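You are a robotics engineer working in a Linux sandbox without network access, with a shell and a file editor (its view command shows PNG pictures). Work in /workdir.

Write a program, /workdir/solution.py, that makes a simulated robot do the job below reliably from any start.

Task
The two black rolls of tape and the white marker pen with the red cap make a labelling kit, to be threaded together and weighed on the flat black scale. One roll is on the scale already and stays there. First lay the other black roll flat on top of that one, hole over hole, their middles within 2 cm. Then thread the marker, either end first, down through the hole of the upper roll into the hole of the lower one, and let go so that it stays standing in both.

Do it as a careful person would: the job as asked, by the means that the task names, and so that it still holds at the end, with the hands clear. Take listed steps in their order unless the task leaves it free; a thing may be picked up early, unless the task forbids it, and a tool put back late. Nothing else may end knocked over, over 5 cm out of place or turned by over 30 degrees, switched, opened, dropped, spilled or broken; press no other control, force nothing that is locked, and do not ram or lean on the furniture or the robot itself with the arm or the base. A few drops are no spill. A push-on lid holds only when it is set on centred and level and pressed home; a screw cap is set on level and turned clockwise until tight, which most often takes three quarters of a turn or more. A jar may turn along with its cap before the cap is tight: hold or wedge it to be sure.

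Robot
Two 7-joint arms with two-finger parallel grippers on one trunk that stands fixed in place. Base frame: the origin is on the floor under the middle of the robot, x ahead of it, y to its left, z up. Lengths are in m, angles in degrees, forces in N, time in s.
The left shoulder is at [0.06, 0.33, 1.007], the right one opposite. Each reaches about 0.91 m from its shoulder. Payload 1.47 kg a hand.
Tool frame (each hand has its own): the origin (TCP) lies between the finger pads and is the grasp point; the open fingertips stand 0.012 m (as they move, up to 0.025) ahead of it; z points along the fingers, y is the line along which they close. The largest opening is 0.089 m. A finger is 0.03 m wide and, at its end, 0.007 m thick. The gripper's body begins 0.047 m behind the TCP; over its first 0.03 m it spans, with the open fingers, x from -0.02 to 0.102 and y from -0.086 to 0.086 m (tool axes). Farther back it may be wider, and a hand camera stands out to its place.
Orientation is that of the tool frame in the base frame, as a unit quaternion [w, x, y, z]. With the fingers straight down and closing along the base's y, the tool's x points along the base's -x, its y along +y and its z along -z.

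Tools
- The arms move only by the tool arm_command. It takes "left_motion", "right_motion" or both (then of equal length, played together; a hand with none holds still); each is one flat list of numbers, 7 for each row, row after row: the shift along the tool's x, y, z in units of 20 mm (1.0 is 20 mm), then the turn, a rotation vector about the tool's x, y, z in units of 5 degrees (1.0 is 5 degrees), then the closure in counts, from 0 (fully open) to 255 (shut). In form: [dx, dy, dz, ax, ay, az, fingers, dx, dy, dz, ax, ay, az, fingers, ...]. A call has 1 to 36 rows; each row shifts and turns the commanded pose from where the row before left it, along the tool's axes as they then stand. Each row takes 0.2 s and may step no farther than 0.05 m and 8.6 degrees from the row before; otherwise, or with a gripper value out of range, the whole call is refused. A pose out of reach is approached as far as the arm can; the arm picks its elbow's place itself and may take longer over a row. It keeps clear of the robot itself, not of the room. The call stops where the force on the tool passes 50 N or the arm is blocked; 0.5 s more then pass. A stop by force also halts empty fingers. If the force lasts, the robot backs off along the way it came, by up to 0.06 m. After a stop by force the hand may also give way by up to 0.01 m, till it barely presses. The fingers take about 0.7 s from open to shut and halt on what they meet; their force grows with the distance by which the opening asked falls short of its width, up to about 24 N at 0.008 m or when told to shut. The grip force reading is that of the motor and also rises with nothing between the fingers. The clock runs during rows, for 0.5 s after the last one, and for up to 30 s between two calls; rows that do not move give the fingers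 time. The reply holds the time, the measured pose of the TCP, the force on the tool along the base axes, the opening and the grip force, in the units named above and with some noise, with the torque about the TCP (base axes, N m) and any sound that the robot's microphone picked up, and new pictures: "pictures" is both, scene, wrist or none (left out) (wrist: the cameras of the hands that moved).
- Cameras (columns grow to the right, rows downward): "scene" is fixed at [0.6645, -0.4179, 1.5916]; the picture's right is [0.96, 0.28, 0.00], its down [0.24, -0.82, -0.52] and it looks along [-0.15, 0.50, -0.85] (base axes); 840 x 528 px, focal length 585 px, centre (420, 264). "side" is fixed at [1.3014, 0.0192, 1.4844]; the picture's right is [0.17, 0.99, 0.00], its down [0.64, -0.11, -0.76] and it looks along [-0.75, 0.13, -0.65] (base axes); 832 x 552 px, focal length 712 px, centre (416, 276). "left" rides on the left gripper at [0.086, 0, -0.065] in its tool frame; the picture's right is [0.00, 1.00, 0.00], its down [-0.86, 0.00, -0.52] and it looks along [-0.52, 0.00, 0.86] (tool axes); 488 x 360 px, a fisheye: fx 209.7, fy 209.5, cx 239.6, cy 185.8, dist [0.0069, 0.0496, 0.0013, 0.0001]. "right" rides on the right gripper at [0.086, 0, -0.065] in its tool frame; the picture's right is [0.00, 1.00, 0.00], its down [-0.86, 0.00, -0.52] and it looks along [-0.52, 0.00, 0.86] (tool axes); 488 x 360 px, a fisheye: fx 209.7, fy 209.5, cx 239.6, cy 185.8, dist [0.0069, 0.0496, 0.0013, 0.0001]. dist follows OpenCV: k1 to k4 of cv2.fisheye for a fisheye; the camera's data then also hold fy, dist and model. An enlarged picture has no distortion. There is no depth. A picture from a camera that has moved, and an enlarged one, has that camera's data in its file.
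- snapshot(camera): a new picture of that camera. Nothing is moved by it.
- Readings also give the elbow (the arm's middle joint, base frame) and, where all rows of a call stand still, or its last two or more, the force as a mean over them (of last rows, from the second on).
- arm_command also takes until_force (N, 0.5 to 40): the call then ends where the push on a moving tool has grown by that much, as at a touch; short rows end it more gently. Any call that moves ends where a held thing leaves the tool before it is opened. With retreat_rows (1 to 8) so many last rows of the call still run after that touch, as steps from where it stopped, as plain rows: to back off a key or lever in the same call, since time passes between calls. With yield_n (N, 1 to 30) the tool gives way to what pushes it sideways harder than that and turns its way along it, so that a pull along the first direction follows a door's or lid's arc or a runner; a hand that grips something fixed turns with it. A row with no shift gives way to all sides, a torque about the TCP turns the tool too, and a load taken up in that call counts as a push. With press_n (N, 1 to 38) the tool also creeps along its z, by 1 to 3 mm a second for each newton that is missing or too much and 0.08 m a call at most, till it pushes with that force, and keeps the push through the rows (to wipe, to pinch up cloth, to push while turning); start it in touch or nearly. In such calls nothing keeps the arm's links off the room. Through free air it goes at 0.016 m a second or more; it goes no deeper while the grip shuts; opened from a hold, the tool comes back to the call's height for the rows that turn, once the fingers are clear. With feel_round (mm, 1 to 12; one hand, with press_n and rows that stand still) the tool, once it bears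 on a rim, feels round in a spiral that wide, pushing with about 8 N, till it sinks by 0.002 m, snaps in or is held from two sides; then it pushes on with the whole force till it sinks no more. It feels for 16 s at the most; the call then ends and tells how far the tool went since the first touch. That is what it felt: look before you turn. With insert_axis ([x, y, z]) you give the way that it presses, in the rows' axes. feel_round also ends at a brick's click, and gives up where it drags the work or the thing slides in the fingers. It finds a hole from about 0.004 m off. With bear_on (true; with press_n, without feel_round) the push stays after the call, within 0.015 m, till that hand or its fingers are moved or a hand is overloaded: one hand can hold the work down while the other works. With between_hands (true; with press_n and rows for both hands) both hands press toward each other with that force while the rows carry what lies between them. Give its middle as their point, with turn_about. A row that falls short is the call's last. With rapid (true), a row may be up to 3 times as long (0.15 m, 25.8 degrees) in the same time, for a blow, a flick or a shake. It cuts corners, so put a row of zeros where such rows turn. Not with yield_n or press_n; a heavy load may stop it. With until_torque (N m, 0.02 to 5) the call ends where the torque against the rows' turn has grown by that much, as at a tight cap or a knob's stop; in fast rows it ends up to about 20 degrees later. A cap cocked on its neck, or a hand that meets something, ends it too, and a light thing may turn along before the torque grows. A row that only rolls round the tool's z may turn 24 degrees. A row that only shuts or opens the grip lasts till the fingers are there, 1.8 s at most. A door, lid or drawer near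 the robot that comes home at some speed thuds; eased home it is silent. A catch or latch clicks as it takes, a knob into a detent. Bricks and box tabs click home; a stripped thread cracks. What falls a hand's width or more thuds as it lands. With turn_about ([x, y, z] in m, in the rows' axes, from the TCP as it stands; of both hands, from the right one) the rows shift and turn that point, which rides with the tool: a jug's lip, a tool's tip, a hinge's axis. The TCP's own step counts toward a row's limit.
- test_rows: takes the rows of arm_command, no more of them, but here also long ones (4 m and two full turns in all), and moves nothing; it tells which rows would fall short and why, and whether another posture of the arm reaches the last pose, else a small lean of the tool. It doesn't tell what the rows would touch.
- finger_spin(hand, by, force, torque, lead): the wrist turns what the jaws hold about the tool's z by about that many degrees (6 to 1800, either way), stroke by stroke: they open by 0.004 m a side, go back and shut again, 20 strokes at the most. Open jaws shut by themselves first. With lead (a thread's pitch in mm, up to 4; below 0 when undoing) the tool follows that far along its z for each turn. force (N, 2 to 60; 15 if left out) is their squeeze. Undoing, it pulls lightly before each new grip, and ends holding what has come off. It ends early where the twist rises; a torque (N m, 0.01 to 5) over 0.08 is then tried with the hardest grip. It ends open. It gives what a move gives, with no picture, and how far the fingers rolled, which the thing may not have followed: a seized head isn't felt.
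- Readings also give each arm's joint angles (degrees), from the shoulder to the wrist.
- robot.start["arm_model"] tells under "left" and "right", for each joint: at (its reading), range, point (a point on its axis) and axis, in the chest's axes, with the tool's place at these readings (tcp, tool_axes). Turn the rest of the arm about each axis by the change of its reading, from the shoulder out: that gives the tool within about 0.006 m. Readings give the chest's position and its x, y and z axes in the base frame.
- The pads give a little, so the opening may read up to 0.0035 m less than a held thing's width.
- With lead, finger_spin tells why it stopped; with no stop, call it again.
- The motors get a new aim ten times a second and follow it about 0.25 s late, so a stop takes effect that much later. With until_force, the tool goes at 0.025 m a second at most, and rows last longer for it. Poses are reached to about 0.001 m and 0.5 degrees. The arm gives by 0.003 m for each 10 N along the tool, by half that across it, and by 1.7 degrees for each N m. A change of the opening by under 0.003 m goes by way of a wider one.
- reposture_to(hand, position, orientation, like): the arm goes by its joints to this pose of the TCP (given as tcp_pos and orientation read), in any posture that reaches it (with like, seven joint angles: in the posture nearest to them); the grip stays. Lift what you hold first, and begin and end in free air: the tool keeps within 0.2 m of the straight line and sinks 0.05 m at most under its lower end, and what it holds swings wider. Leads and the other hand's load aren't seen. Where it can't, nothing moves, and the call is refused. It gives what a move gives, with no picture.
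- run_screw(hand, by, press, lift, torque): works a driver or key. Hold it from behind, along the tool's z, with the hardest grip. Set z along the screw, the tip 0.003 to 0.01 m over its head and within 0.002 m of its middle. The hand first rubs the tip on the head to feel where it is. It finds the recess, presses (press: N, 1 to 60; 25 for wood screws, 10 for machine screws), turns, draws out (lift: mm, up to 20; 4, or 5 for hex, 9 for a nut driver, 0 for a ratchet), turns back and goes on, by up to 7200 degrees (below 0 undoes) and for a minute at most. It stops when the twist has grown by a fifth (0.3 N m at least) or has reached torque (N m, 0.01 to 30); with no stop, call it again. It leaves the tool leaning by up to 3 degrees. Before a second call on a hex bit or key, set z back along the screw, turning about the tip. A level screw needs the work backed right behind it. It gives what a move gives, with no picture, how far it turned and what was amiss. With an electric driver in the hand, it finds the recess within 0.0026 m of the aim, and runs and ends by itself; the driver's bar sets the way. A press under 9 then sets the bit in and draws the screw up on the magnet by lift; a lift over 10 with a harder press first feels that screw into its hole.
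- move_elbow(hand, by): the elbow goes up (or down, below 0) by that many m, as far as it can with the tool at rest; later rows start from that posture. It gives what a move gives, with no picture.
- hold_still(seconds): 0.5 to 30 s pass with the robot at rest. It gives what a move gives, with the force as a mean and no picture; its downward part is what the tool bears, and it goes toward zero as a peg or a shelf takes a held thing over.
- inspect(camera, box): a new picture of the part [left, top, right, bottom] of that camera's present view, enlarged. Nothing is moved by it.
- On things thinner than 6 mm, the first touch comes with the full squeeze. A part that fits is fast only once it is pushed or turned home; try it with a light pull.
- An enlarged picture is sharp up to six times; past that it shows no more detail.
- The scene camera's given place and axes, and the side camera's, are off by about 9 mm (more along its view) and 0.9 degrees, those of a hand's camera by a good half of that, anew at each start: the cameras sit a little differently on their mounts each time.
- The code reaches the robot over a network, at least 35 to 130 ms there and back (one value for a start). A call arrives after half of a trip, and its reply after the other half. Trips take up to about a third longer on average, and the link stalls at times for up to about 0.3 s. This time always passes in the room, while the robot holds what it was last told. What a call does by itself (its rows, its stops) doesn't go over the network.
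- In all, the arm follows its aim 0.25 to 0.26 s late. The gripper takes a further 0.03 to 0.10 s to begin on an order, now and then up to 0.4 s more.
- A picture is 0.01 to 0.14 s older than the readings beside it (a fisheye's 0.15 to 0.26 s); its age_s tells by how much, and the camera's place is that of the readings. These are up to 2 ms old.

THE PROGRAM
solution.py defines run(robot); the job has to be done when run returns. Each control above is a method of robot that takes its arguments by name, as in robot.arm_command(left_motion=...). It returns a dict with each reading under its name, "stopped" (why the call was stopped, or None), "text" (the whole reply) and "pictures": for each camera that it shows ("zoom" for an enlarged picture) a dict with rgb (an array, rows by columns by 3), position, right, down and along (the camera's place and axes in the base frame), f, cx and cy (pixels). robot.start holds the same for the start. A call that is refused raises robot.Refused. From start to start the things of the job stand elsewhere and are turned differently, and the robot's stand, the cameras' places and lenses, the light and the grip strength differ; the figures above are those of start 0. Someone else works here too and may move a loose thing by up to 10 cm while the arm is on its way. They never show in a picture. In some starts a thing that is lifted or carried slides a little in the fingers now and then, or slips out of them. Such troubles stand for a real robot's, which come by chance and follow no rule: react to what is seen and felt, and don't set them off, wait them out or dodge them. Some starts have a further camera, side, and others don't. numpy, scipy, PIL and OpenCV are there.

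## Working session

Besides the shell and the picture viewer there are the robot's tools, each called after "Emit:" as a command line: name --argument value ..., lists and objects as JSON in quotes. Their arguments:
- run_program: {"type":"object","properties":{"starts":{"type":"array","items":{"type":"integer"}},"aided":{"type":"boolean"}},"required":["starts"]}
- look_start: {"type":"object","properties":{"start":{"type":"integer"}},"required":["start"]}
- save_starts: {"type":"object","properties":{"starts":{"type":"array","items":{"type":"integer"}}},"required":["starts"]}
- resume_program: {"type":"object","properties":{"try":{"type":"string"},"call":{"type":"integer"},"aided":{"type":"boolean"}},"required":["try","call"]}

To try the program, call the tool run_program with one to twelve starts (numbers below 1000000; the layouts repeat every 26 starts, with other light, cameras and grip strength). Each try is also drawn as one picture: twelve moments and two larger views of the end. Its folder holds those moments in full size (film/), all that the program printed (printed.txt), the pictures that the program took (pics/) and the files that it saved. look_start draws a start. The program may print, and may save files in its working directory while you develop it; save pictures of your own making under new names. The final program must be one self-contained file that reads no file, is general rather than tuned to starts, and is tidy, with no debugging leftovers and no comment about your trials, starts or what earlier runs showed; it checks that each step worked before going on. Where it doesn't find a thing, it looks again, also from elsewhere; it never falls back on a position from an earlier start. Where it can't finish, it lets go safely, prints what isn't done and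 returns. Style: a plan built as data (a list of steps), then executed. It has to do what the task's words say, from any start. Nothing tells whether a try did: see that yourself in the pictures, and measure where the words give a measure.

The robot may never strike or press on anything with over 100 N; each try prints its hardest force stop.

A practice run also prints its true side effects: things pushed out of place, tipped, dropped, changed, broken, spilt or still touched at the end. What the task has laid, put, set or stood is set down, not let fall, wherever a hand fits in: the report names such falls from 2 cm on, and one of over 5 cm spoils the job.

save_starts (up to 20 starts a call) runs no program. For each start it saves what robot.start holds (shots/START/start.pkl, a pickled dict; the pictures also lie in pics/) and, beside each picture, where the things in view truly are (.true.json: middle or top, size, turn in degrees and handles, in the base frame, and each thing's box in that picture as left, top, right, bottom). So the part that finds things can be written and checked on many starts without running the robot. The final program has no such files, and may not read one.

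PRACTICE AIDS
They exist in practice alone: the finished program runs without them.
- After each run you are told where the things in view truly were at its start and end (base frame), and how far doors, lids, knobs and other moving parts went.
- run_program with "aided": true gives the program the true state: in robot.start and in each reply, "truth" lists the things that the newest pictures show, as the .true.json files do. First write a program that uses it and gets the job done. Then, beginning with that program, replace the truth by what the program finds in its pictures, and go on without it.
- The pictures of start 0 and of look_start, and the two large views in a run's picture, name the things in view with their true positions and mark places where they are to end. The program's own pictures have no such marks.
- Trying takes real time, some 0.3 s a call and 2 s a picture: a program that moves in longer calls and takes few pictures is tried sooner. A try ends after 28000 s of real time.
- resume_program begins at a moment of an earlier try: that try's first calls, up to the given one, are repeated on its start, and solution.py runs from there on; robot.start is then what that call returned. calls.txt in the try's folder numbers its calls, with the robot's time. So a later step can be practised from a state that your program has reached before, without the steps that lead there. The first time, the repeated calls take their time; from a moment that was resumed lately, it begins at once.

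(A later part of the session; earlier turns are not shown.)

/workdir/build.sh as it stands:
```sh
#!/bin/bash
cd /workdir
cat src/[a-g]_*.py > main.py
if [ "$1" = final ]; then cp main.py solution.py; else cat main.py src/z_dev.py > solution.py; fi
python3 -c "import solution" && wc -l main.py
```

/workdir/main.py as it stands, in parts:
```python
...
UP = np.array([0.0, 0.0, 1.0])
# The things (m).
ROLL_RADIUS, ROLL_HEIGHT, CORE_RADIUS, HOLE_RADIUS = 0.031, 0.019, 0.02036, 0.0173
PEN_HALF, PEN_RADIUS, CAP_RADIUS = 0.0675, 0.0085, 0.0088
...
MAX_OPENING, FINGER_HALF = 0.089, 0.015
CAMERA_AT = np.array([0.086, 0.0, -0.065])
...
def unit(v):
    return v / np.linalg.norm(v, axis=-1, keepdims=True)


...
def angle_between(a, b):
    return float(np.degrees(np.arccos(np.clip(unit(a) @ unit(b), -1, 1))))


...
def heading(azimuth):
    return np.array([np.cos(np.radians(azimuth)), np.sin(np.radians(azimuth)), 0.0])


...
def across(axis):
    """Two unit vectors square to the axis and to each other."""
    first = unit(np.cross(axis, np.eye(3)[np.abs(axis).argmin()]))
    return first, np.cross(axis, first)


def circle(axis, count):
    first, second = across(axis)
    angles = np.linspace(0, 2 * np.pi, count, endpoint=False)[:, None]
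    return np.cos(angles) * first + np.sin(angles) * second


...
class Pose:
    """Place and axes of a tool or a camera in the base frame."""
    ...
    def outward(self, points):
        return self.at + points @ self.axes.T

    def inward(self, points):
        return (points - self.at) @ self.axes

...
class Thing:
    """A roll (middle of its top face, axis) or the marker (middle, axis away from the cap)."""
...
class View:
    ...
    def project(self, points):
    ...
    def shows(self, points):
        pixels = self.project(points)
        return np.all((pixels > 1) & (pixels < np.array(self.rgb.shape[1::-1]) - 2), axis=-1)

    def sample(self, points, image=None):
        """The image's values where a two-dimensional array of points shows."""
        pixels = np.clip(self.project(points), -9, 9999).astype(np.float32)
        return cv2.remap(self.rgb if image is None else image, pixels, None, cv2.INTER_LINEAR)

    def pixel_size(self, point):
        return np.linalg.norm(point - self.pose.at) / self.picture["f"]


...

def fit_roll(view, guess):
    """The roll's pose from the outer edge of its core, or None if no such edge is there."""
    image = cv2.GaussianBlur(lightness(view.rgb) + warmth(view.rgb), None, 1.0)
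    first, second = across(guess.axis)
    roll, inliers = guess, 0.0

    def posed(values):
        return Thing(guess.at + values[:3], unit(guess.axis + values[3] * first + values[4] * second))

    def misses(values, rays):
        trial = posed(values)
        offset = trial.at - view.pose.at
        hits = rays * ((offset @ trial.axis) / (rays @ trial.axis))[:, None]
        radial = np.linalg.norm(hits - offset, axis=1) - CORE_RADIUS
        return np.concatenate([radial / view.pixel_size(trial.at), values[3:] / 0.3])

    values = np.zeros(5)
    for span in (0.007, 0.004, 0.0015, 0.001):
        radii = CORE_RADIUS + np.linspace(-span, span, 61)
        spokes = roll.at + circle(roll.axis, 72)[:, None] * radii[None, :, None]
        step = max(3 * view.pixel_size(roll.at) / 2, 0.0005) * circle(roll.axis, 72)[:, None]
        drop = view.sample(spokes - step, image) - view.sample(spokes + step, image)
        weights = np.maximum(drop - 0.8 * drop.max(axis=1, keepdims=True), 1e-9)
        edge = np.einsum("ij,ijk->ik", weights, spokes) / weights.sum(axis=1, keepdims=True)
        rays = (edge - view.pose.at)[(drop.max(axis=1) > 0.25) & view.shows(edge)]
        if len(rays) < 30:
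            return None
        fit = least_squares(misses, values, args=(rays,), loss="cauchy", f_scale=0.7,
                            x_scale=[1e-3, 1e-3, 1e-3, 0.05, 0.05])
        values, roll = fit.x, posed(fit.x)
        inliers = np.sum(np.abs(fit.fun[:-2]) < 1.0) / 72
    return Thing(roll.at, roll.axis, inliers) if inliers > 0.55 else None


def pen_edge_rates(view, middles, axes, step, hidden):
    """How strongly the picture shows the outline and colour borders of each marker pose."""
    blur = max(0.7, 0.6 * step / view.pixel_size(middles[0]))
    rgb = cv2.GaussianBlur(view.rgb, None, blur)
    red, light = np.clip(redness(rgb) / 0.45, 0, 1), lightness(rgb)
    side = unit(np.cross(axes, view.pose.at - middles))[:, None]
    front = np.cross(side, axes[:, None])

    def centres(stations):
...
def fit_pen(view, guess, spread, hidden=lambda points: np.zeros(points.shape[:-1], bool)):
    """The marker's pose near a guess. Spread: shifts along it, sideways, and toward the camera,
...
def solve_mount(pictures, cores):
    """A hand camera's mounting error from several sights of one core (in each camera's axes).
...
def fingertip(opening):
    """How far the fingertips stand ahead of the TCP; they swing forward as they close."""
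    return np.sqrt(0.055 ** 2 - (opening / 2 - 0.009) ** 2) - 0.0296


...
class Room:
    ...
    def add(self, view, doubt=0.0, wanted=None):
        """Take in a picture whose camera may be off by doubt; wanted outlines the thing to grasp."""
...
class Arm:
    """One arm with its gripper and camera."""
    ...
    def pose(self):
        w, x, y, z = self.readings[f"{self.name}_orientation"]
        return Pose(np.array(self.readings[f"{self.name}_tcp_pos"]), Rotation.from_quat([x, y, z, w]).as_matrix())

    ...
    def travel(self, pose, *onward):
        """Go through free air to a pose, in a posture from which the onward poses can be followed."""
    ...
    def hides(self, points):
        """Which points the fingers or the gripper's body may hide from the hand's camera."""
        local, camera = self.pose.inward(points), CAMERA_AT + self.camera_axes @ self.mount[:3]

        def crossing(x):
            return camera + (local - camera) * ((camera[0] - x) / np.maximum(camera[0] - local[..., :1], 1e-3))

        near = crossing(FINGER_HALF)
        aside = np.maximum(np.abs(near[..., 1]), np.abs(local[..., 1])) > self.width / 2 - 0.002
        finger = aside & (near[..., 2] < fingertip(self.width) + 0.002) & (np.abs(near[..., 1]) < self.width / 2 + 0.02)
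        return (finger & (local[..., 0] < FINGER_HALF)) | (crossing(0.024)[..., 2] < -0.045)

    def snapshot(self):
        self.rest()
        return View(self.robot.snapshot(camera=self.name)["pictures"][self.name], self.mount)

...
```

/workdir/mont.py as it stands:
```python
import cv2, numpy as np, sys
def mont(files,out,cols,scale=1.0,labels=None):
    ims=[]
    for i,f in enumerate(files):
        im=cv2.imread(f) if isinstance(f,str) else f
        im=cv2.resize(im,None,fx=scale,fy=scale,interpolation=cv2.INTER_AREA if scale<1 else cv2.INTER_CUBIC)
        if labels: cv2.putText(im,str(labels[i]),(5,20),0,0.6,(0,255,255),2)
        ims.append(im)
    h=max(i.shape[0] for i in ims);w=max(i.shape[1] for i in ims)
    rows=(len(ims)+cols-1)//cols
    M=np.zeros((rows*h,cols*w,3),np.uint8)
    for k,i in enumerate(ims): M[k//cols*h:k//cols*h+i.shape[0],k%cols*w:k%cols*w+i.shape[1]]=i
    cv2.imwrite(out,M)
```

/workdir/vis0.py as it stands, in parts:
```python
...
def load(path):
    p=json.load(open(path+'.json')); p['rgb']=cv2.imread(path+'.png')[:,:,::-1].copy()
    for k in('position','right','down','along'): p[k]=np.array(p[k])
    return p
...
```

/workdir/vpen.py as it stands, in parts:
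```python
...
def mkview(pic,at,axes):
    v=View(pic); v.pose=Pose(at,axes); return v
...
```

```bash
cd /workdir && cat > lg.sh <<'E'
#!/bin/bash
f=runs/$1/log.txt; [ -f $f ] || f=runs/$1/printed.txt
grep -v "truth\|travel(\|can_follow\|carry_along" $f | uniq -c | sed 's/^ *1 //' | cut -c1-${2:-150}
E
chmod +x lg.sh; ./lg.sh 007_start1 | head -60; echo; ./lg.sh 007_start4 | head -48; for s in 5 6; do ./lg.sh 007_start$s | grep -i "setback\|solve\|best_grasp"; done
```

```text
Step: find the two rolls and the marker
Step: measure the roll on the scale
   [ 23.2] calibrate RAISED Lost('a roll is not where it was')
  Setback: a roll is not where it was
Step: measure the roll on the scale
   [ 46.6] solve_mount() -> [[-0.0039, -0.0009, -0.0046, -0.0062, 0.005, -0.0115],[0.6162, -0.1899, 0.7585],0.0012]
   [ 46.6] calibrate() -> [0.6162, -0.1899, 0.7585]
Step: lay the loose roll on it, hole over hole
   [ 46.6] best_grasp() -> G(left az-9 t47 o0.076 h0.0020 e0 relay=False)
   [ 74.5] solve_mount() -> [[-0.005, 0.0025, 0.0031, -0.0026, -0.0027, -0.0066],[0.6926, 0.2335, 0.7387],0.0004]
   [ 74.5] calibrate() -> [0.6926, 0.2335, 0.7387]
   [ 82.4] study() -> T([0.6927, 0.2336, 0.7409] ax[0.0, 0.0, 1.0] s1.00)
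   [ 82.4] best_grasp() -> G(left az1 t28 o0.076 h0.0020 e0 relay=False)
   [ 91.3] roll_near() -> T([0.6927, 0.2334, 0.7385] ax[0.0, 0.0, 1.0] s1.00)
   [ 91.3] second_look() -> T([0.6927, 0.2334, 0.7385] ax[0.0, 0.0, 1.0] s1.00)
   [ 96.7] lower() -> False left q[-14, 44, 22, 105, -72, 15, 68] w0.0763 z0.7475
   [100.8] held_roll() -> T([0.6922, 0.2331, 0.7627] ax[-0.002, -0.002, 1.0] s1.00)
   [110.0] roll_near() -> T([0.6157, -0.1893, 0.7562] ax[-0.507, 0.059, 0.86] s1.00)
   [113.7] held_roll() -> T([0.6145, -0.1899, 0.7889] ax[0.001, -0.004, 1.0] s1.00)
   [118.7] lower() -> True left q[29, 64, 33, 63, -64, 51, 77] w0.0611 z0.7847
   [119.8] held_roll() -> T([0.6153, -0.1887, 0.7755] ax[-0.002, 0.001, 1.0] s1.00)
   [125.3] roll_near() -> T([0.6163, -0.1887, 0.7754] ax[0.455, 0.053, 0.889] s1.00)
Step: lay the loose roll on it, hole over hole
   [125.3] best_grasp() -> G(right az4 t15 o0.076 h0.0020 e0 relay=False)
   [139.8] study() -> T([0.6146, -0.1888, 0.78] ax[0.0, 0.0, 1.0] s1.00)
   [139.8] best_grasp() -> G(right az14 t15 o0.076 h0.0020 e0 relay=False)
   [148.5] roll_near() -> T([0.6146, -0.189, 0.7773] ax[0.0, 0.0, 1.0] s1.00)
   [148.5] second_look() -> T([0.6146, -0.189, 0.7773] ax[0.0, 0.0, 1.0] s1.00)
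   [153.9] lower() -> False right q[36, 29, -22, 119, 26, 21, -18] w0.0759 z0.7839
   [158.0] held_roll() -> T([0.6158, -0.1883, 0.8019] ax[-0.003, 0.003, 1.0] s1.00)
   [162.0] roll_near() -> T([0.6158, -0.1897, 0.7583] ax[0.0, 0.0, 1.0] s1.00)
   [165.0] held_roll() -> T([0.6166, -0.1895, 0.7903] ax[0.004, -0.001, 1.0] s1.00)
   [170.1] lower() -> True right q[36, 29, -22, 118, 26, 21, -19] w0.0617 z0.7844
   [171.1] held_roll() -> T([0.6156, -0.19, 0.777] ax[-0.002, 0.003, 1.0] s1.00)
   [176.6] roll_near() -> T([0.6158, -0.1904, 0.7775] ax[0.0, 0.0, 1.0] s1.00)
Step: thread the marker through both rolls
   [176.6] best_grasp() -> G(right az11 t45 o0.042 h0.0015 e1 relay=False)
   [184.3] study() -> T([0.703, 0.0809, 0.7303] ax[0.986, 0.164, 0.0] s51.38)
   [184.3] best_grasp() -> G(right az9 t45 o0.042 h0.0015 e1 relay=False)
   [193.4] second_look() -> T([0.703, 0.0805, 0.7303] ax[0.986, 0.168, 0.0] s49.07)
   [199.5] lower() -> False right q[33, 56, 0, 80, -85, 17, 101] w0.0414 z0.7517
   [205.3] held_pen() -> T([0.7024, 0.0835, 0.8534] ax[0.974, 0.177, 0.143] s22.99)
     25    REFUSED reposture_to it found no way there; nothing moved
   [205.3] travel RAISED NoWay('the right arm found no way')
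   [215.2] held_pen() -> T([0.6156, -0.1904, 0.8899] ax[0.039, -0.024, -0.999] s29.28)
   [215.2] roll_near() -> T([0.6152, -0.1904, 0.7769] ax[0.0, 0.0, 1.0] s1.00)
   [219.6] aim_pen() -> [0.6155, -0.1901, 0.7393]
   [225.9] lower() -> True right q[27, 27, 5, 115, -74, 54, -47] w0.0167 z0.8225
   pen T([0.5987, -0.1737, 0.8006] ax[0.358, -0.381, -0.852] s29.28) lean 32
Step: move the hands clear
Done: the marker stands in both rolls on the scale.
real 379 s, cpu 56 s, calls 154

Step: find the two rolls and the marker
Step: measure the roll on the scale
   [ 24.5] solve_mount() -> [[0.0038, -0.0017, 0.0065, -0.0002, -0.0067, -0.0038],[0.6678, -0.2389, 0.7587],0.0019]
   [ 24.5] calibrate() -> [0.6678, -0.2389, 0.7587]
Step: lay the loose roll on it, hole over hole
   [ 24.5] best_grasp() -> G(left az-46 t38 o0.076 h0.0020 e0 relay=False)
   [ 55.7] solve_mount() -> [[-0.0042, 0.0006, 0.0071, 0.0006, 0.0055, -0.0044],[0.8083, 0.1111, 0.7385],0.0008]
   [ 55.7] calibrate() -> [0.8083, 0.1111, 0.7385]
   [ 61.1] study() -> T([0.8086, 0.1113, 0.7411] ax[0.0, 0.0, 1.0] s1.00)
   [ 61.1] best_grasp() -> G(left az-46 t38 o0.076 h0.0020 e0 relay=False)
   [ 69.6] roll_near() -> T([0.8084, 0.1107, 0.7389] ax[0.0, 0.0, 1.0] s1.00)
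   [ 69.6] second_look() -> T([0.8084, 0.1107, 0.7389] ax[0.0, 0.0, 1.0] s1.00)
   [ 75.0] lower() -> False left q[4, 63, 16, 70, 29, 19, -64] w0.0760 z0.7477
   [ 79.3] held_roll() -> T([0.8072, 0.1091, 0.7633] ax[0.006, -0.001, 1.0] s1.00)
   [ 87.0] roll_near() -> T([0.667, -0.2397, 0.7562] ax[0.0, 0.0, 1.0] s1.00)
   [ 90.7] held_roll() -> T([0.6664, -0.2399, 0.79] ax[0.002, 0.002, 1.0] s1.00)
   [ 95.9] lower() -> True left q[49, 69, -9, 57, 19, 18, -11] w0.0619 z0.7850
   [ 97.0] held_roll() -> T([0.6669, -0.2407, 0.7757] ax[0.005, -0.001, 1.0] s1.00)
   [102.6] roll_near() -> T([0.6675, -0.2404, 0.7758] ax[0.214, -0.133, 0.968] s1.00)
Step: lay the loose roll on it, hole over hole
   [102.6] best_grasp() -> G(right az-32 t15 o0.076 h0.0020 e0 relay=False)
   [116.3] study() -> T([0.6673, -0.2393, 0.7811] ax[0.0, 0.0, 1.0] s1.00)
   [116.3] best_grasp() -> G(right az9 t15 o0.076 h0.0020 e0 relay=False)
   [124.3] roll_near() -> T([0.6678, -0.2393, 0.7777] ax[0.0, 0.0, 1.0] s1.00)
   [124.3] second_look() -> T([0.6678, -0.2393, 0.7777] ax[0.0, 0.0, 1.0] s1.00)
   [129.8] lower() -> False right q[26, 34, -18, 109, 22, 24, -15] w0.0760 z0.7843
   [134.1] held_roll() -> T([0.6677, -0.2387, 0.8026] ax[0.002, 0.003, 1.0] s1.00)
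   [138.2] roll_near() -> T([0.6678, -0.2389, 0.758] ax[0.0, 0.0, 1.0] s1.00)
   [141.2] held_roll() -> T([0.667, -0.2383, 0.7901] ax[-0.006, -0.002, 1.0] s1.00)
   [146.2] lower() -> True right q[26, 34, -18, 109, 23, 24, -16] w0.0607 z0.7844
   [147.3] held_roll() -> T([0.6668, -0.2389, 0.7772] ax[0.003, 0.003, 1.0] s1.00)
   [152.8] roll_near() -> T([0.6681, -0.239, 0.777] ax[0.706, 0.033, 0.708] s1.00)
Step: lay the loose roll on it, hole over hole
   [152.8] best_grasp() -> G(right az-1 t47 o0.076 h0.0020 e0 relay=False)
   [160.1] study() -> T([0.666, -0.2389, 0.7812] ax[0.0, 0.0, 1.0] s1.00)
   [160.1] best_grasp() -> G(right az9 t15 o0.076 h0.0020 e0 relay=False)
   [168.3] roll_near() -> T([0.6665, -0.2388, 0.7773] ax[0.0, 0.0, 1.0] s1.00)
   [168.3] second_look() -> T([0.6665, -0.2388, 0.7773] ax[0.0, 0.0, 1.0] s1.00)
   [173.6] lower() -> False right q[22, 34, -14, 109, 17, 24, -12] w0.0756 z0.7854
   [178.6] held_roll() -> T([0.6668, -0.2388, 0.8026] ax[0.004, 0.004, 1.0] s1.00)
   [182.3] roll_near() -> T([0.668, -0.239, 0.7578] ax[0.0, 0.0, 1.0] s1.00)
   [185.3] held_roll() -> T([0.6684, -0.2382, 0.7922] ax[-0.003, -0.001, 1.0] s1.00)
   [190.3] lower() -> True right q[21, 34, -13, 108, 16, 24, -12] w0.0605 z0.7843
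   [191.4] held_roll() -> T([0.6684, -0.239, 0.7773] ax[0.003, 0.003, 1.0] s1.00)
   [197.0] roll_near() -> T([0.6684, -0.2391, 0.7776] ax[0.0, 0.0, 1.0] s1.00)
Step: thread the marker through both rolls
   [197.0] best_grasp() -> G(right az-5 t45 o0.042 h0.0015 e1 relay=False)
   [203.0] study() -> T([0.5975, -0.0991, 0.7305] ax[0.993, -0.116, 0.0] s46.23)
   [ 24.6] solve_mount() -> [[-0.003, 0.0043, 0.0021, -0.0012, 0.0039, 0.0027],[0.7182, -0.056, 0.7582],0.0007]
   [ 24.6] best_grasp() -> G(left az12 t28 o0.076 h0.0020 e0 relay=False)
   [ 53.5] solve_mount() -> [[-0.0, 0.0008, -0.0021, -0.0015, -0.0014, -0.0013],[0.645, 0.3485, 0.7395],0.0015]
   [ 59.8] best_grasp() -> G(left az-38 t28 o0.076 h0.0020 e0 relay=False)
   [ 99.6] best_grasp() -> G(left az-50 t47 o0.076 h0.0020 e0 relay=False)
   [107.2] best_grasp() -> G(left az-30 t28 o0.076 h0.0020 e0 relay=False)
  Setback: the left arm did not get there (the arm fell short)
   [118.5] best_grasp() -> G(right az-27 t47 o0.076 h0.0020 e0 relay=False)
   [134.8] best_grasp() -> G(right az23 t15 o0.076 h0.0020 e0 relay=False)
   [171.1] best_grasp() -> G(left az-38 t45 o0.042 h0.0015 e1 relay=False)
   [182.7] best_grasp() -> G(left az-39 t45 o0.042 h0.0015 e1 relay=False)
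   [ 25.1] solve_mount() -> [[0.0012, -0.0005, 0.0012, -0.0037, 0.0083, -0.0011],[0.6679, -0.3292, 0.7585],0.0011]
   [ 25.1] best_grasp() -> G(right az33 t38 o0.076 h0.0020 e0 relay=False)
   [ 34.5] best_grasp() -> G(right az-6 t47 o0.076 h0.0020 e0 relay=False)
   [ 76.3] best_grasp() -> G(right az-45 t53 o0.042 h0.0015 e-1 relay=False)
   [ 83.5] best_grasp() -> G(right az-49 t53 o0.042 h0.0015 e-1 relay=False)
```

```bash
cd /workdir && cat > a_edge.py <<'E'
import pickle,glob,numpy as np,cv2
from main import *
from vpen import mkview
import matplotlib; matplotlib.use('Agg'); import matplotlib.pyplot as plt
fig,ax=plt.subplots(3,4,figsize=(16,10)); ax=ax.ravel(); k=0
for s in (2,3,6):
    V=pickle.load(open(f'runs/007_start{s}/views.pkl','rb'))
    seen=set();n=0
    for e in V:
        if e[0]!='roll' or e[8] in seen: continue
        seen.add(e[8]); n+=1
        if n>4: break
        v=mkview(e[1],e[2],e[3]); r=Thing(*e[6])
        radii=np.linspace(0.014,0.026,121)
        rgb=v.sample(r.at+circle(r.axis,72)[:,None]*radii[None,:,None])
        m=rgb.mean(0)
        for c,col in enumerate('rgb'): ax[k].plot(radii*1000,m[:,c],col)
        ax[k].axvline(CORE_RADIUS*1000); ax[k].set_title('s%d px=%.2fmm f=%.0f'%(s,v.pixel_size(r.at)*1000,e[1]['f'])); k+=1
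plt.savefig('tmp/m.png',dpi=70)
E
python3 a_edge.py || echo nomatplotlib; python3 vpen.py runs/007_start1
```

```text
nomatplotlibTraceback (most recent call last):
  File "/workdir/a_edge.py", line 4, in <module>
    import matplotlib; matplotlib.use('Agg'); import matplotlib.pyplot as plt
    ^^^^^^^^^^^^^^^^^
ModuleNotFoundError: No module named 'matplotlib'
```

```bash
cd /workdir && cat > a_edge.py <<'E'
import pickle,glob,numpy as np,cv2
from main import *
from vpen import mkview
np.set_printoptions(linewidth=200,suppress=True)
for s in (2,3,6):
    V=pickle.load(open(f'runs/007_start{s}/views.pkl','rb'))
    seen=set();n=0
    for e in V:
        if e[0]!='roll' or e[8] in seen: continue
        seen.add(e[8]); n+=1
        if n>4: break
        v=mkview(e[1],e[2],e[3]); r=Thing(*e[6])
        radii=np.arange(0.0155,0.0231,0.0004)
        rgb=v.sample(r.at+circle(r.axis,72)[:,None]*radii[None,:,None])
        if n==1: print(' '*24,(radii*1e4).round().astype(int))
        print('s%d px=%.2fmm f=%4.0f    '%(s,v.pixel_size(r.at)*1000,e[1]['f']),rgb.mean(0)[:,0].round().astype(int),np.round(r.axis,2))
E
python3 a_edge.py
```

```text
                         [155 159 163 167 171 175 179 183 187 191 195 199 203 207 211 215 219 223 227]
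s2 px=0.62mm f= 421     [ 35  49  73 109 144 171 184 188 188 186 177 156 127 100  83  78  76  76  76] [0.01 0.   1.  ]
s2 px=0.22mm f= 774     [ 41  64  72  78 125 201 212 212 212 212 212 209 152  90  85  85  86  86  86] [-0.01  0.01  1.  ]
s2 px=0.26mm f= 660     [ 48  66  75  82 134 208 218 218 218 218 218 213 154  91  86  85  86  86  85] [0.02 0.02 1.  ]
s2 px=0.22mm f= 774     [ 36  60  67  72 116 186 197 197 196 196 196 193 140  81  77  77  77  77  77] [ 0.02 -0.01  1.  ]
                         [155 159 163 167 171 175 179 183 187 191 195 199 203 207 211 215 219 223 227]
s3 px=0.63mm f= 425     [ 19  26  37  60  94 126 138 138 137 138 137 123  94  65  53  52  52  52  52] [-0.01 -0.    1.  ]
s3 px=0.22mm f= 828     [ 19  29  43  48  60 134 138 138 138 138 137 138 104  53  54  54  54  54  54] [-0.01 -0.01  1.  ]
s3 px=0.22mm f= 808     [ 33  37  41  47  70 150 154 154 154 154 154 155 113  56  56  56  56  56  56] [ 0.   -0.01  1.  ]
s3 px=0.23mm f= 791     [ 20  35  50  54  71 146 151 151 151 151 151 152 113  59  59  59  59  59  59] [-0. -0.  1.]
                         [155 159 163 167 171 175 179 183 187 191 195 199 203 207 211 215 219 223 227]
s6 px=0.62mm f= 422     [ 32  35  42  71 124 177 196 194 193 194 195 179 137  96  81  80  81  80  80] [0. 0. 1.]
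s6 px=0.22mm f= 772     [ 34  59  66  69  88 198 203 203 203 203 203 204 153  80  81  81  81  81  81] [-0.   -0.01  1.  ]
s6 px=0.22mm f= 780     [ 40  59  66  70  88 196 202 202 202 201 201 202 151  78  78  78  78  78  78] [0.02 0.01 1.  ]
s6 px=0.23mm f= 752     [ 30  59  64  68  89 200 206 207 207 207 207 208 156  82  83  83  83  83  83] [-0.01  0.01  1.  ]
```

View /workdir/tmp/pens.png

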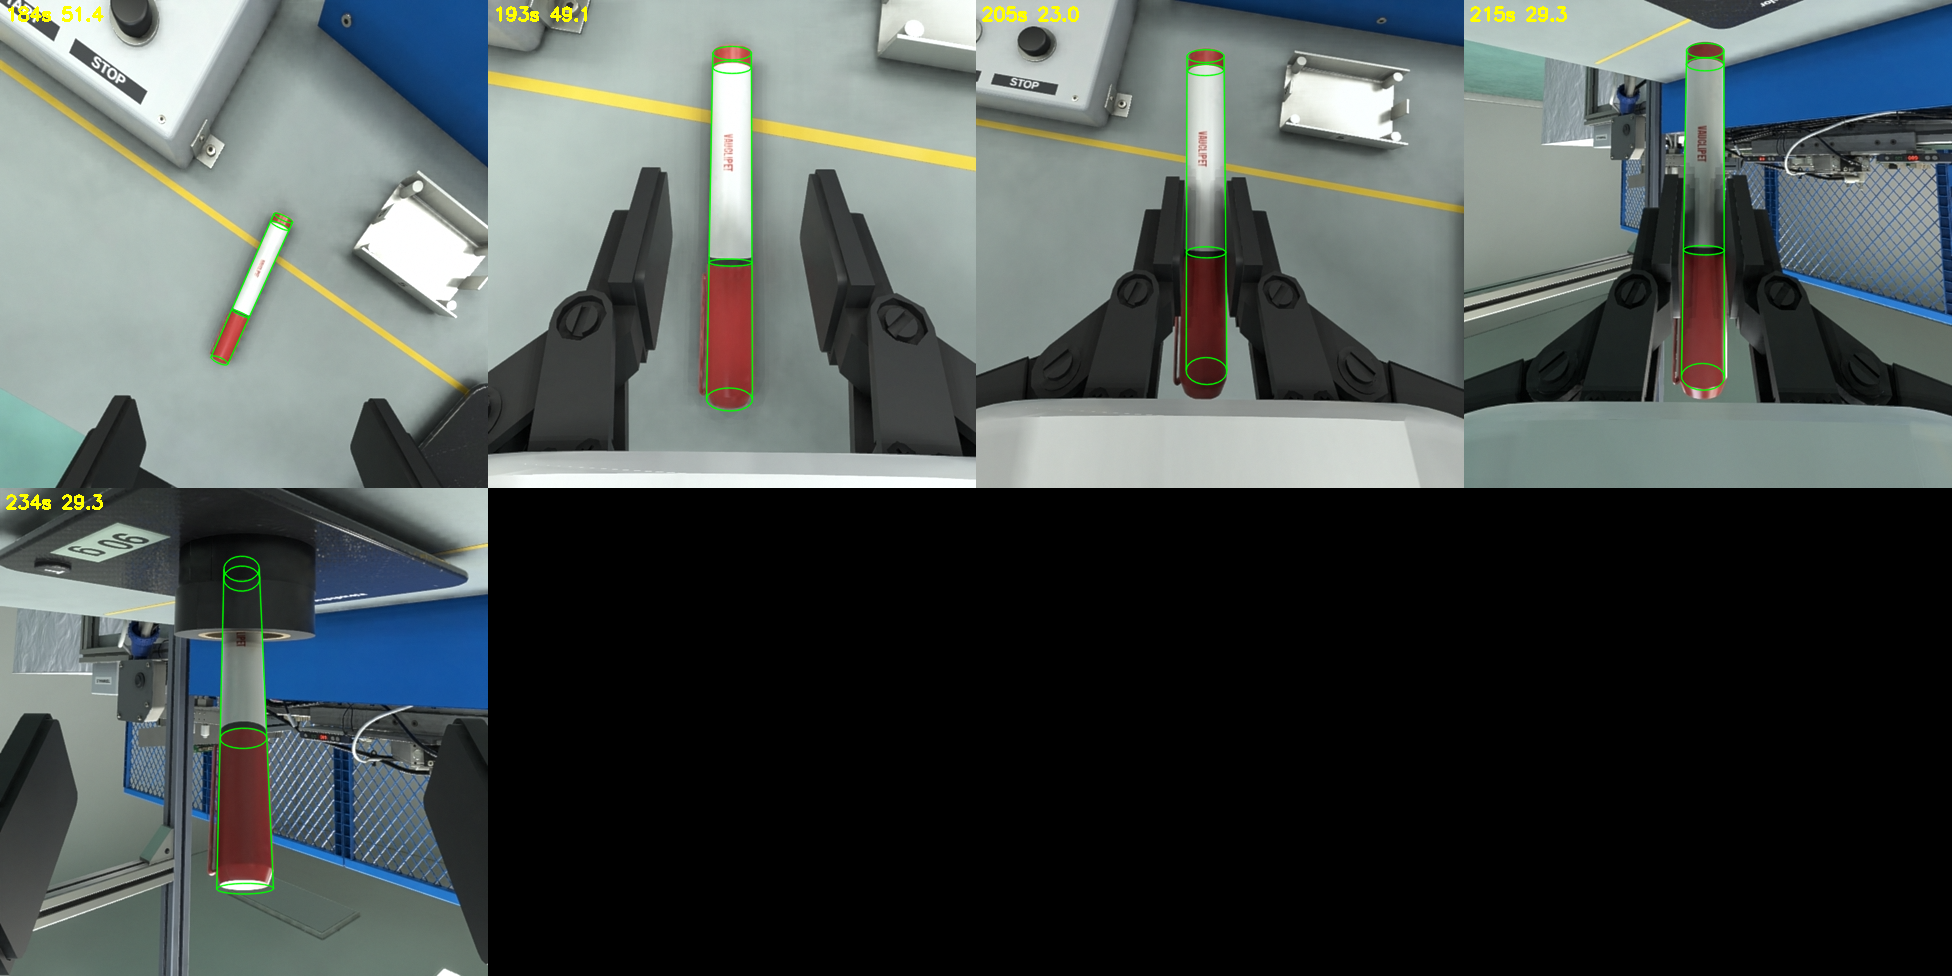

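```bash
cd /workdir && cat > a_body.py <<'E'
import pickle,glob,numpy as np,cv2
from main import *
from vpen import mkview
from mont import mont
np.set_printoptions(linewidth=200,suppress=True)
ims=[]
for run in ('007_start1','007_start4','007_start5','007_start6'):
    V=pickle.load(open(f'runs/{run}/views.pkl','rb'))
    seen=set()
    for e in V:
        if e[0]!='pen' or e[8] in seen: continue
        seen.add(e[8]); L=e[7]
        hand=min(('left','right'),key=lambda h:np.linalg.norm(np.array(L[h+'_tcp_pos'])-e[2]))
        if L[hand+'_grip_width']>0.02: continue
        w,x,y,z=L[hand+'_orientation']; P=Pose(np.array(L[hand+'_tcp_pos']),Rotation.from_quat([x,y,z,w]).as_matrix())
        v=mkview(e[1],e[2],e[3]); img=e[1]['rgb'][:,:,::-1].copy()
        for zz in (-0.047,-0.052,-0.057,-0.062):
            p=v.project(P.outward(np.array([[0.024,0.012,zz],[0.024,0.02,zz]])))
            cv2.line(img,tuple(p[0].astype(int).tolist()),tuple(p[1].astype(int).tolist()),(0,255,0),1)
        print(run,hand,P.inward(e[2]).round(4),P.inward(e[6][0]).round(4),(e[6][1]@P.axes).round(3))
        ims.append(img[:,150:340])
mont(ims,'tmp/m.png',8,1.25)
E
python3 a_body.py; grep -n -i "reposture" runs/007_start5/calls.txt | tail -22 | cut -c1-260
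```

```text
007_start1 right [ 0.09   -0.004  -0.0687] [-0.0052  0.0001  0.0292] [ 0.752 -0.007  0.659]
007_start1 right [ 0.0887 -0.0039 -0.0684] [-0.0073 -0.0001  0.0317] [0.773 0.    0.634]
007_start4 right [ 0.085   0.0037 -0.0591] [-0.0039 -0.0002  0.0272] [0.72  0.    0.694]
007_start4 right [ 0.0839  0.0035 -0.0589] [-0.0054 -0.0013  0.0274] [0.722 0.024 0.691]
007_start5 left [ 0.0857 -0.0005 -0.0671] [-0.0064 -0.0008  0.0279] [ 0.753 -0.001  0.658]
007_start5 left [ 0.0876  0.0007 -0.0666] [-0.0068  0.0001  0.0299] [0.804 0.011 0.594]
007_start6 right [ 0.0867  0.0011 -0.064 ] [-0.0047 -0.0004  0.0289] [-0.595  0.004 -0.803]
007_start6 right [ 0.0853  0.0008 -0.064 ] [-0.006  -0.0006  0.0292] [-0.584  0.004 -0.812]
30:30 52.4 s reposture_to
34:34 57.0 s reposture_to
35:35 58.7 s reposture_to
39:39 64.8 s reposture_to
71:71 106.2 s reposture_to
75:75 112.8 s reposture_to
82:82 126.6 s reposture_to
83:83 128.8 s reposture_to
84:84 130.8 s reposture_to
85:85 133.7 s reposture_to
89:89 140.7 s reposture_to
121:121 175.9 s reposture_to
122:122 177.6 s reposture_to
124:124 181.7 s reposture_to
128:128 188.1 s reposture_to
129:129 190.1 s reposture_to
141:141 209.4 s reposture_to
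142:142 211.0 s reposture_to
143:143 213.3 s reposture_to
159:159 246.4 s reposture_to
160:160 249.2 s reposture_to
161:161 250.7 s reposture_to
```

View /workdir/tmp/m.png

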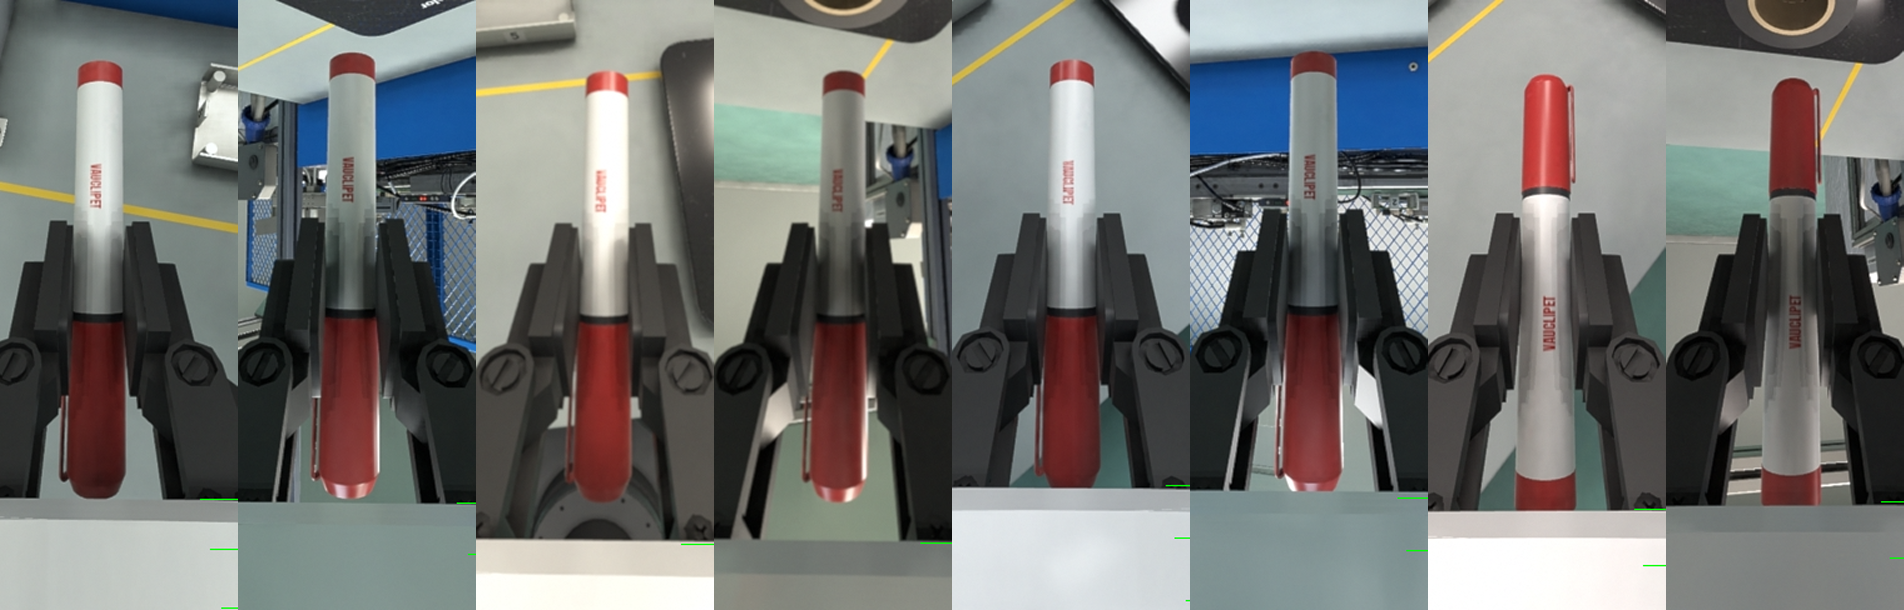

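```bash
cd /workdir && python3 - <<'E'
def sub(f,a,b,n=1):
    s=open(f).read(); assert s.count(a)>=1,(f,a); open(f,'w').write(s.replace(a,b,n))
s=open('src/c_fit.py').read()
i=s.index('def fit_roll'); j=s.index('def pen_edge_rates')
s=s[:i]+'''def fit_roll(view, guess):
    """The roll's pose from the outer edge of its core, or None if no such edge is there."""
    image = cv2.GaussianBlur(view.rgb[..., 0] ** 2.2, None, 1.0)
    first, second = across(guess.axis)

    def posed(values):
        return Thing(guess.at + values[:3], unit(guess.axis + values[3] * first + values[4] * second))

    def misses(values, rays):
        trial = posed(values)
        offset = trial.at - view.pose.at
        hits = rays * ((offset @ trial.axis) / (rays @ trial.axis))[:, None]
        radial = np.linalg.norm(hits - offset, axis=1) - CORE_RADIUS
        return np.concatenate([radial / view.pixel_size(trial.at), values[3:] / 0.3])

    values, roll = np.zeros(5), guess
    for span in (0.007, 0.004, 0.0015, 0.001):
        outward = circle(roll.axis, 72)[:, None]
        spokes = roll.at + outward * (CORE_RADIUS + np.linspace(-span, span, 61))[None, :, None]
        step = max(1.5 * view.pixel_size(roll.at), 0.0005) * outward
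        inner, outer = view.sample(spokes - step, image), view.sample(spokes + step, image)
        clear = inner > 1.5 * outer + 100
        drop = (inner - outer) * clear
        weights = np.maximum(drop - 0.7 * drop.max(axis=1, keepdims=True), 1e-9)
        edge = np.einsum("ij,ijk->ik", weights, spokes) / weights.sum(axis=1, keepdims=True)
        rays = (edge - view.pose.at)[clear.any(axis=1) & view.shows(edge)]
        if len(rays) < 30:
            return None
        fit = least_squares(misses, values, args=(rays,), loss="cauchy", f_scale=0.7,
                            x_scale=[1e-3, 1e-3, 1e-3, 0.05, 0.05])
        values, roll = fit.x, posed(fit.x)
        # A circle looks the same with its axis mirrored about the line of sight.
        sight = unit(view.pose.at - roll.at)
        mirrored = 2 * (roll.axis @ sight) * sight - roll.axis
        if mirrored @ guess.axis > roll.axis @ guess.axis:
            values[3:] = np.array([first, second]) @ mirrored / (mirrored @ guess.axis)
            roll = posed(values)
    inliers = np.sum(np.abs(fit.fun[:-2]) < 1.0) / 72
    return Thing(roll.at, roll.axis, inliers) if inliers > 0.55 else None


'''+s[j:]
open('src/c_fit.py','w').write(s)
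s=open('src/e_arm.py').read()
i=s.index('        near = crossing(FINGER_HALF)'); j=s.index('    def snapshot')
s=s[:i]+'''        hidden = crossing(0.024)[..., 2] < -0.046
        for x in (FINGER_HALF, -FINGER_HALF):
            aside, ahead = np.abs(crossing(x)[..., 1]) - self.width / 2, crossing(x)[..., 2]
            hidden |= (local[..., 0] < x) & (aside > 0.001) & (aside < 0.02) & (ahead < fingertip(self.width))
        return hidden

'''+s[j:]
open('src/e_arm.py','w').write(s)
E
./build.sh; cat > a_roll.py <<'E'
import pickle,glob,sys,numpy as np,cv2
import main
from main import *
from vpen import mkview
np.set_printoptions(linewidth=200,suppress=True)
for R in (0.02036,0.02025,0.02015):
  main.CORE_RADIUS=R; out=[]
  for s in (2,3,4,5,6):
    V=pickle.load(open(f'runs/007_start{s}/views.pkl','rb'))
    first={}
    for e in V:
        if e[0]=='roll' and e[8] not in first: first[e[8]]=e
    E=list(first.values())
    for k in ((0,4) if s!=6 else (0,)):
        pics=[];cores=[]
        for e in E[k:k+4]:
            v=mkview(e[1],e[2],e[3]); r=fit_roll(v,Thing(*e[4])); pics.append(e[1]); cores.append(v.pose.inward(r.at))
        m,p,d=solve_mount(pics,cores); out.append((round(p[2],4),round(d*1000,1)))
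  print(R,[(float(a),b) for a,b in out])
main.CORE_RADIUS=0.02025
for s in (1,4,5):
    V=pickle.load(open(f'runs/007_start{s}/views.pkl','rb'))
    tilts=[]
    for e in V:
        if e[0]=='roll':
            r=fit_roll(mkview(e[1],e[2],e[3]),Thing(*e[4])); tilts.append(None if r is None else round(angle_between(r.axis,UP)))
    print(tilts)
E
python3 a_roll.py
```

```text
1494 main.py
0.02036 [(0.7579, 0.3), (0.7575, 0.3), (0.7571, 0.1), (0.7388, 0.3), (0.7573, 0.2), (0.738, 0.2), (0.7578, 0.1), (0.7386, 0.4), (0.7577, 0.2)]
0.02025 [(0.759, 0.7), (0.7585, 0.7), (0.758, 0.4), (0.7393, 1.0), (0.7584, 0.6), (0.7392, 0.5), (0.7589, 0.5), (0.7398, 0.8), (0.7588, 0.6)]
0.02015 [(0.7599, 1.0), (0.7595, 1.0), (0.7588, 0.8), (0.7396, 1.7), (0.7593, 0.9), (0.7402, 0.9), (0.7599, 0.8), (0.7408, 1.1), (0.7598, 0.9)]
[0, 0, 0, 0, 0, 0, 0, 1, 1, 0, 0, 0, 0, 1, 1, 1, 1, 0, 0, 0, 0, 0, 0, 0, 0, 0, 0, 0, 0, 0, 0, 0, 0, 1, 1, 0, 0, 0, 0, 0, 0, 0, 0]
[0, 0, 0, 0, 0, 0, 0, 2, 2, 0, 0, 0, 0, 0, 0, 0, 0, 0, 1, 1, 0, 0, 0, 0, 0, 0, 0, 0, 0, 0, 0, 0, 0, 0, 0, 0, 0, 0, 0, 0, 0, 0, 0, 0, 0, 0, 0]
[0, 0, 0, 0, 0, 0, 1, 1, 1, 1, 1, 0, 0, 1, 1, 1, 0, 0, 0, 0, 0, 0, 0, 0, 0, 0, 0, 0, 0, 0, 0, 0, 0, 0, 0, 0, 0]
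```

```bash
cd /workdir && sed -i 's/0.031, 0.019, 0.02036, 0.0173/0.031, 0.019, 0.0204, 0.0173/' src/a_head.py && ./build.sh && cat > a_pen.py <<'E'
import pickle,glob,sys,numpy as np,cv2,types,time
import main
from main import *
from vpen import mkview,draw_pen
np.set_printoptions(linewidth=200,suppress=True)
def cases(runs):
    for run in runs:
        V=pickle.load(open(run+'/views.pkl','rb')); first={}
        for e in V:
            if e[0]=='pen' and len(e)>9: first.setdefault(e[8],e)
        for e in first.values():
            L=e[7]; hand=min(('left','right'),key=lambda h:np.linalg.norm(np.array(L[h+'_tcp_pos'])-e[2]))
            w,x,y,z=L[hand+'_orientation']; P=Pose(np.array(L[hand+'_tcp_pos']),Rotation.from_quat([x,y,z,w]).as_matrix())
            T=[t for t in (e[9] or []) if t[0]=='mar']
            if not T: continue
            _,c,tilt,yaw=T[0]
            g=Thing(*e[4])
            if tilt>45: ax=-(heading(yaw)*np.sin(np.radians(abs(tilt-90)))+np.sign(-g.axis[2])*UP*np.cos(np.radians(tilt-90)))
            else: ax=-heading(yaw)
            arm=types.SimpleNamespace(pose=P,width=L[hand+'_grip_width'],camera_axes=np.eye(3),mount=np.r_[P.inward(e[2])-CAMERA_AT,0,0,0])
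            yield run[5:],e[8],mkview(e[1],e[2],e[3]),Thing(np.array(c),ax),g,(lambda p,arm=arm:Arm.hides(arm,p)),arm
def err(v,r,T):
    side=unit(np.cross(T.axis,v.pose.at-T.at)); F=np.array([T.axis,side,np.cross(side,T.axis)])
    return np.r_[F@(r.at-T.at)*1000,np.degrees(F[1:]@r.axis),r.score].round(1)
if __name__=='__main__':
  for run,t,v,T,g,hid,arm in cases(sorted(glob.glob(sys.argv[1]))):
    if arm.width>0.05: continue
    t0=time.time(); r=fit_pen(v,g,[0.012,0.001,0.008,0.015,0.25],hid)
    print(run,int(t),'w%.3f'%arm.width,'up' if abs(T.axis[2])>.5 else '  ',err(v,r,T),'%.1fs'%(time.time()-t0))
E
python3 a_pen.py 'runs/007*'
```

```text
1494 main.py
007_start1 193 w0.041    [-1.2  1.5 -0.1  0.3  1.9 49.3] 1.4s
007_start1 205 w0.017    [-0.7  0.6 -2.3 -0.4  4.3 39.2] 1.4s
007_start1 215 w0.017 up [-2.1  0.8 -4.1  0.2  4.7 41.7] 1.3s
007_start4 212 w0.043    [-1.2  1.7  0.1 -0.7  1.3 43.2] 1.4s
007_start4 224 w0.017    [-1.2  0.9 -0.2 -0.7  1.  35. ] 1.4s
007_start4 233 w0.017 up [-2.1  1.2 -0.7 -0.1  1.  24.6] 1.4s
007_start5 192 w0.042    [-1.7  0.5 -0.9  0.5  1.6 46.6] 1.3s
007_start5 203 w0.017    [-2.   0.1 -3.3  0.7  4.9 34.5] 1.3s
007_start5 214 w0.017 up [-0.6  2.  -2.4  0.2  5.7 36.3] 1.3s
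007_start6 94 w0.042    [-1.4  1.1 -0.4 -0.2  0.4 46.6] 1.4s
007_start6 105 w0.017    [-1.5  2.   0.3 -0.2  0.7 37. ] 1.4s
007_start6 113 w0.017 up [-1.   2.1 -1.5  0.5  1.1 35.8] 1.4s
```

```bash
cd /workdir && cat > a_pen2.py <<'E'
from a_pen import *
from mont import mont
ims=[]
for run,t,v,T,g,hid,arm in cases(sorted(glob.glob('runs/007*'))):
    if not 0.03<arm.width<0.05: continue
    r=fit_pen(v,g,[0.003,0.002,0.002,0.03,0.03],hid)
    lev=0.7288+(0.0006 if run[-1]!='5' else -0.0004)
    rays=r.at+np.outer([-PEN_HALF,PEN_HALF],r.axis)-v.pose.at
    ends=v.pose.at+rays*(lev-v.pose.at[2])/rays[:,2:]
    print(run,'len',np.linalg.norm(ends[1]-ends[0]).round(4),err(v,r,T))
    p=Thing(ends.mean(0),unit(ends[1]-ends[0]))
    side=unit(np.cross(p.axis,v.pose.at-p.at)); front=np.cross(side,p.axis)
    lin=(v.rgb/255)**2.2
    ys=np.arange(-0.012,0.01201,0.0001)
    out=[]
    for st in (-0.064,-0.06,-0.05,-0.04,-0.03,-0.022,-0.01,0.01,0.03,0.05,0.064):
        pts=p.at+(st+np.linspace(-0.001,0.001,5))[:,None,None]*p.axis+ys[None,:,None]*side
        prof=v.sample(pts,lin).mean(0); d=np.linalg.norm(prof[8:]-prof[:-8],axis=1); y=ys[4:-4]
        e=[]
        for sg in (-1,1):
            m=(sg*y>0.0068)&(sg*y<0.0100); w=np.maximum(d[m]-0.7*d[m].max(),0); e.append((w*y[m]).sum()/w.sum())
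        out.append((e[1]-e[0])*1000)
    print('  widths',np.round(out,1))
    ss=np.arange(-0.075,0.075,0.0001)
    pts=p.at+ss[None,:,None]*p.axis+0.0086*front+np.linspace(-0.001,0.001,5)[:,None,None]*side
    prof=v.sample(pts,lin).mean(0); d=np.linalg.norm(prof[8:]-prof[:-8],axis=1); y=ss[4:-4]; e=[]
    for lo,hi in ((-0.072,-0.063),(-0.023,-0.0186),(-0.0182,-0.014),(0.058,0.064),(0.065,0.072)):
        m=(y>lo)&(y<hi); w=np.maximum(d[m]-0.7*d[m].max(),0); e.append((w*y[m]).sum()/w.sum())
    print('  borders',np.round(np.array(e)*1000,1), 'cam along',((v.pose.at-p.at)@p.axis).round(3))
    ims.append(v.sample(p.at+np.arange(-0.016,0.016,0.0001)[:,None,None]*side+ss[None,:,None]*p.axis)[:,:,::-1].astype(np.uint8))
mont(ims,'tmp/m.png',1,0.8)
E
python3 a_pen2.py
```

```text
007_start1 len 0.1346 [-1.2  1.5 -0.   0.3  1.8 49.1]
  widths [17.7 17.9 18.5 18.3 17.7 17.8 16.8 16.8 16.7 16.7 16.8]
  borders [-66.7 -20.7 -18.   59.6  67.7] cam along 0.0
007_start4 len 0.1346 [-1.2  1.7  0.  -0.7  1.2 43.1]
  widths [18.5 18.3 17.9 18.6 18.5 18.  16.7 16.6 16.6 16.5 16.9]
  borders [-66.5 -20.5 -17.7  59.8  67.7] cam along 0.002
007_start5 len 0.1346 [-1.7  0.5 -1.   0.5  1.5 46.3]
  widths [17.5 18.3 18.6 18.5 18.6 18.  16.8 16.7 16.7 16.7 16.9]
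  borders [-66.8 -20.6 -17.8  59.6  67.7] cam along -0.002
007_start6 len 0.1344 [-1.3  1.1 -0.2 -0.2  0.5 46.5]
  widths [18.5 18.7 18.6 18.6 18.5 18.  16.7 16.8 16.8 16.8 16.7]
  borders [-65.4 -20.1 -17.3  60.6  68.6] cam along 0.02
```

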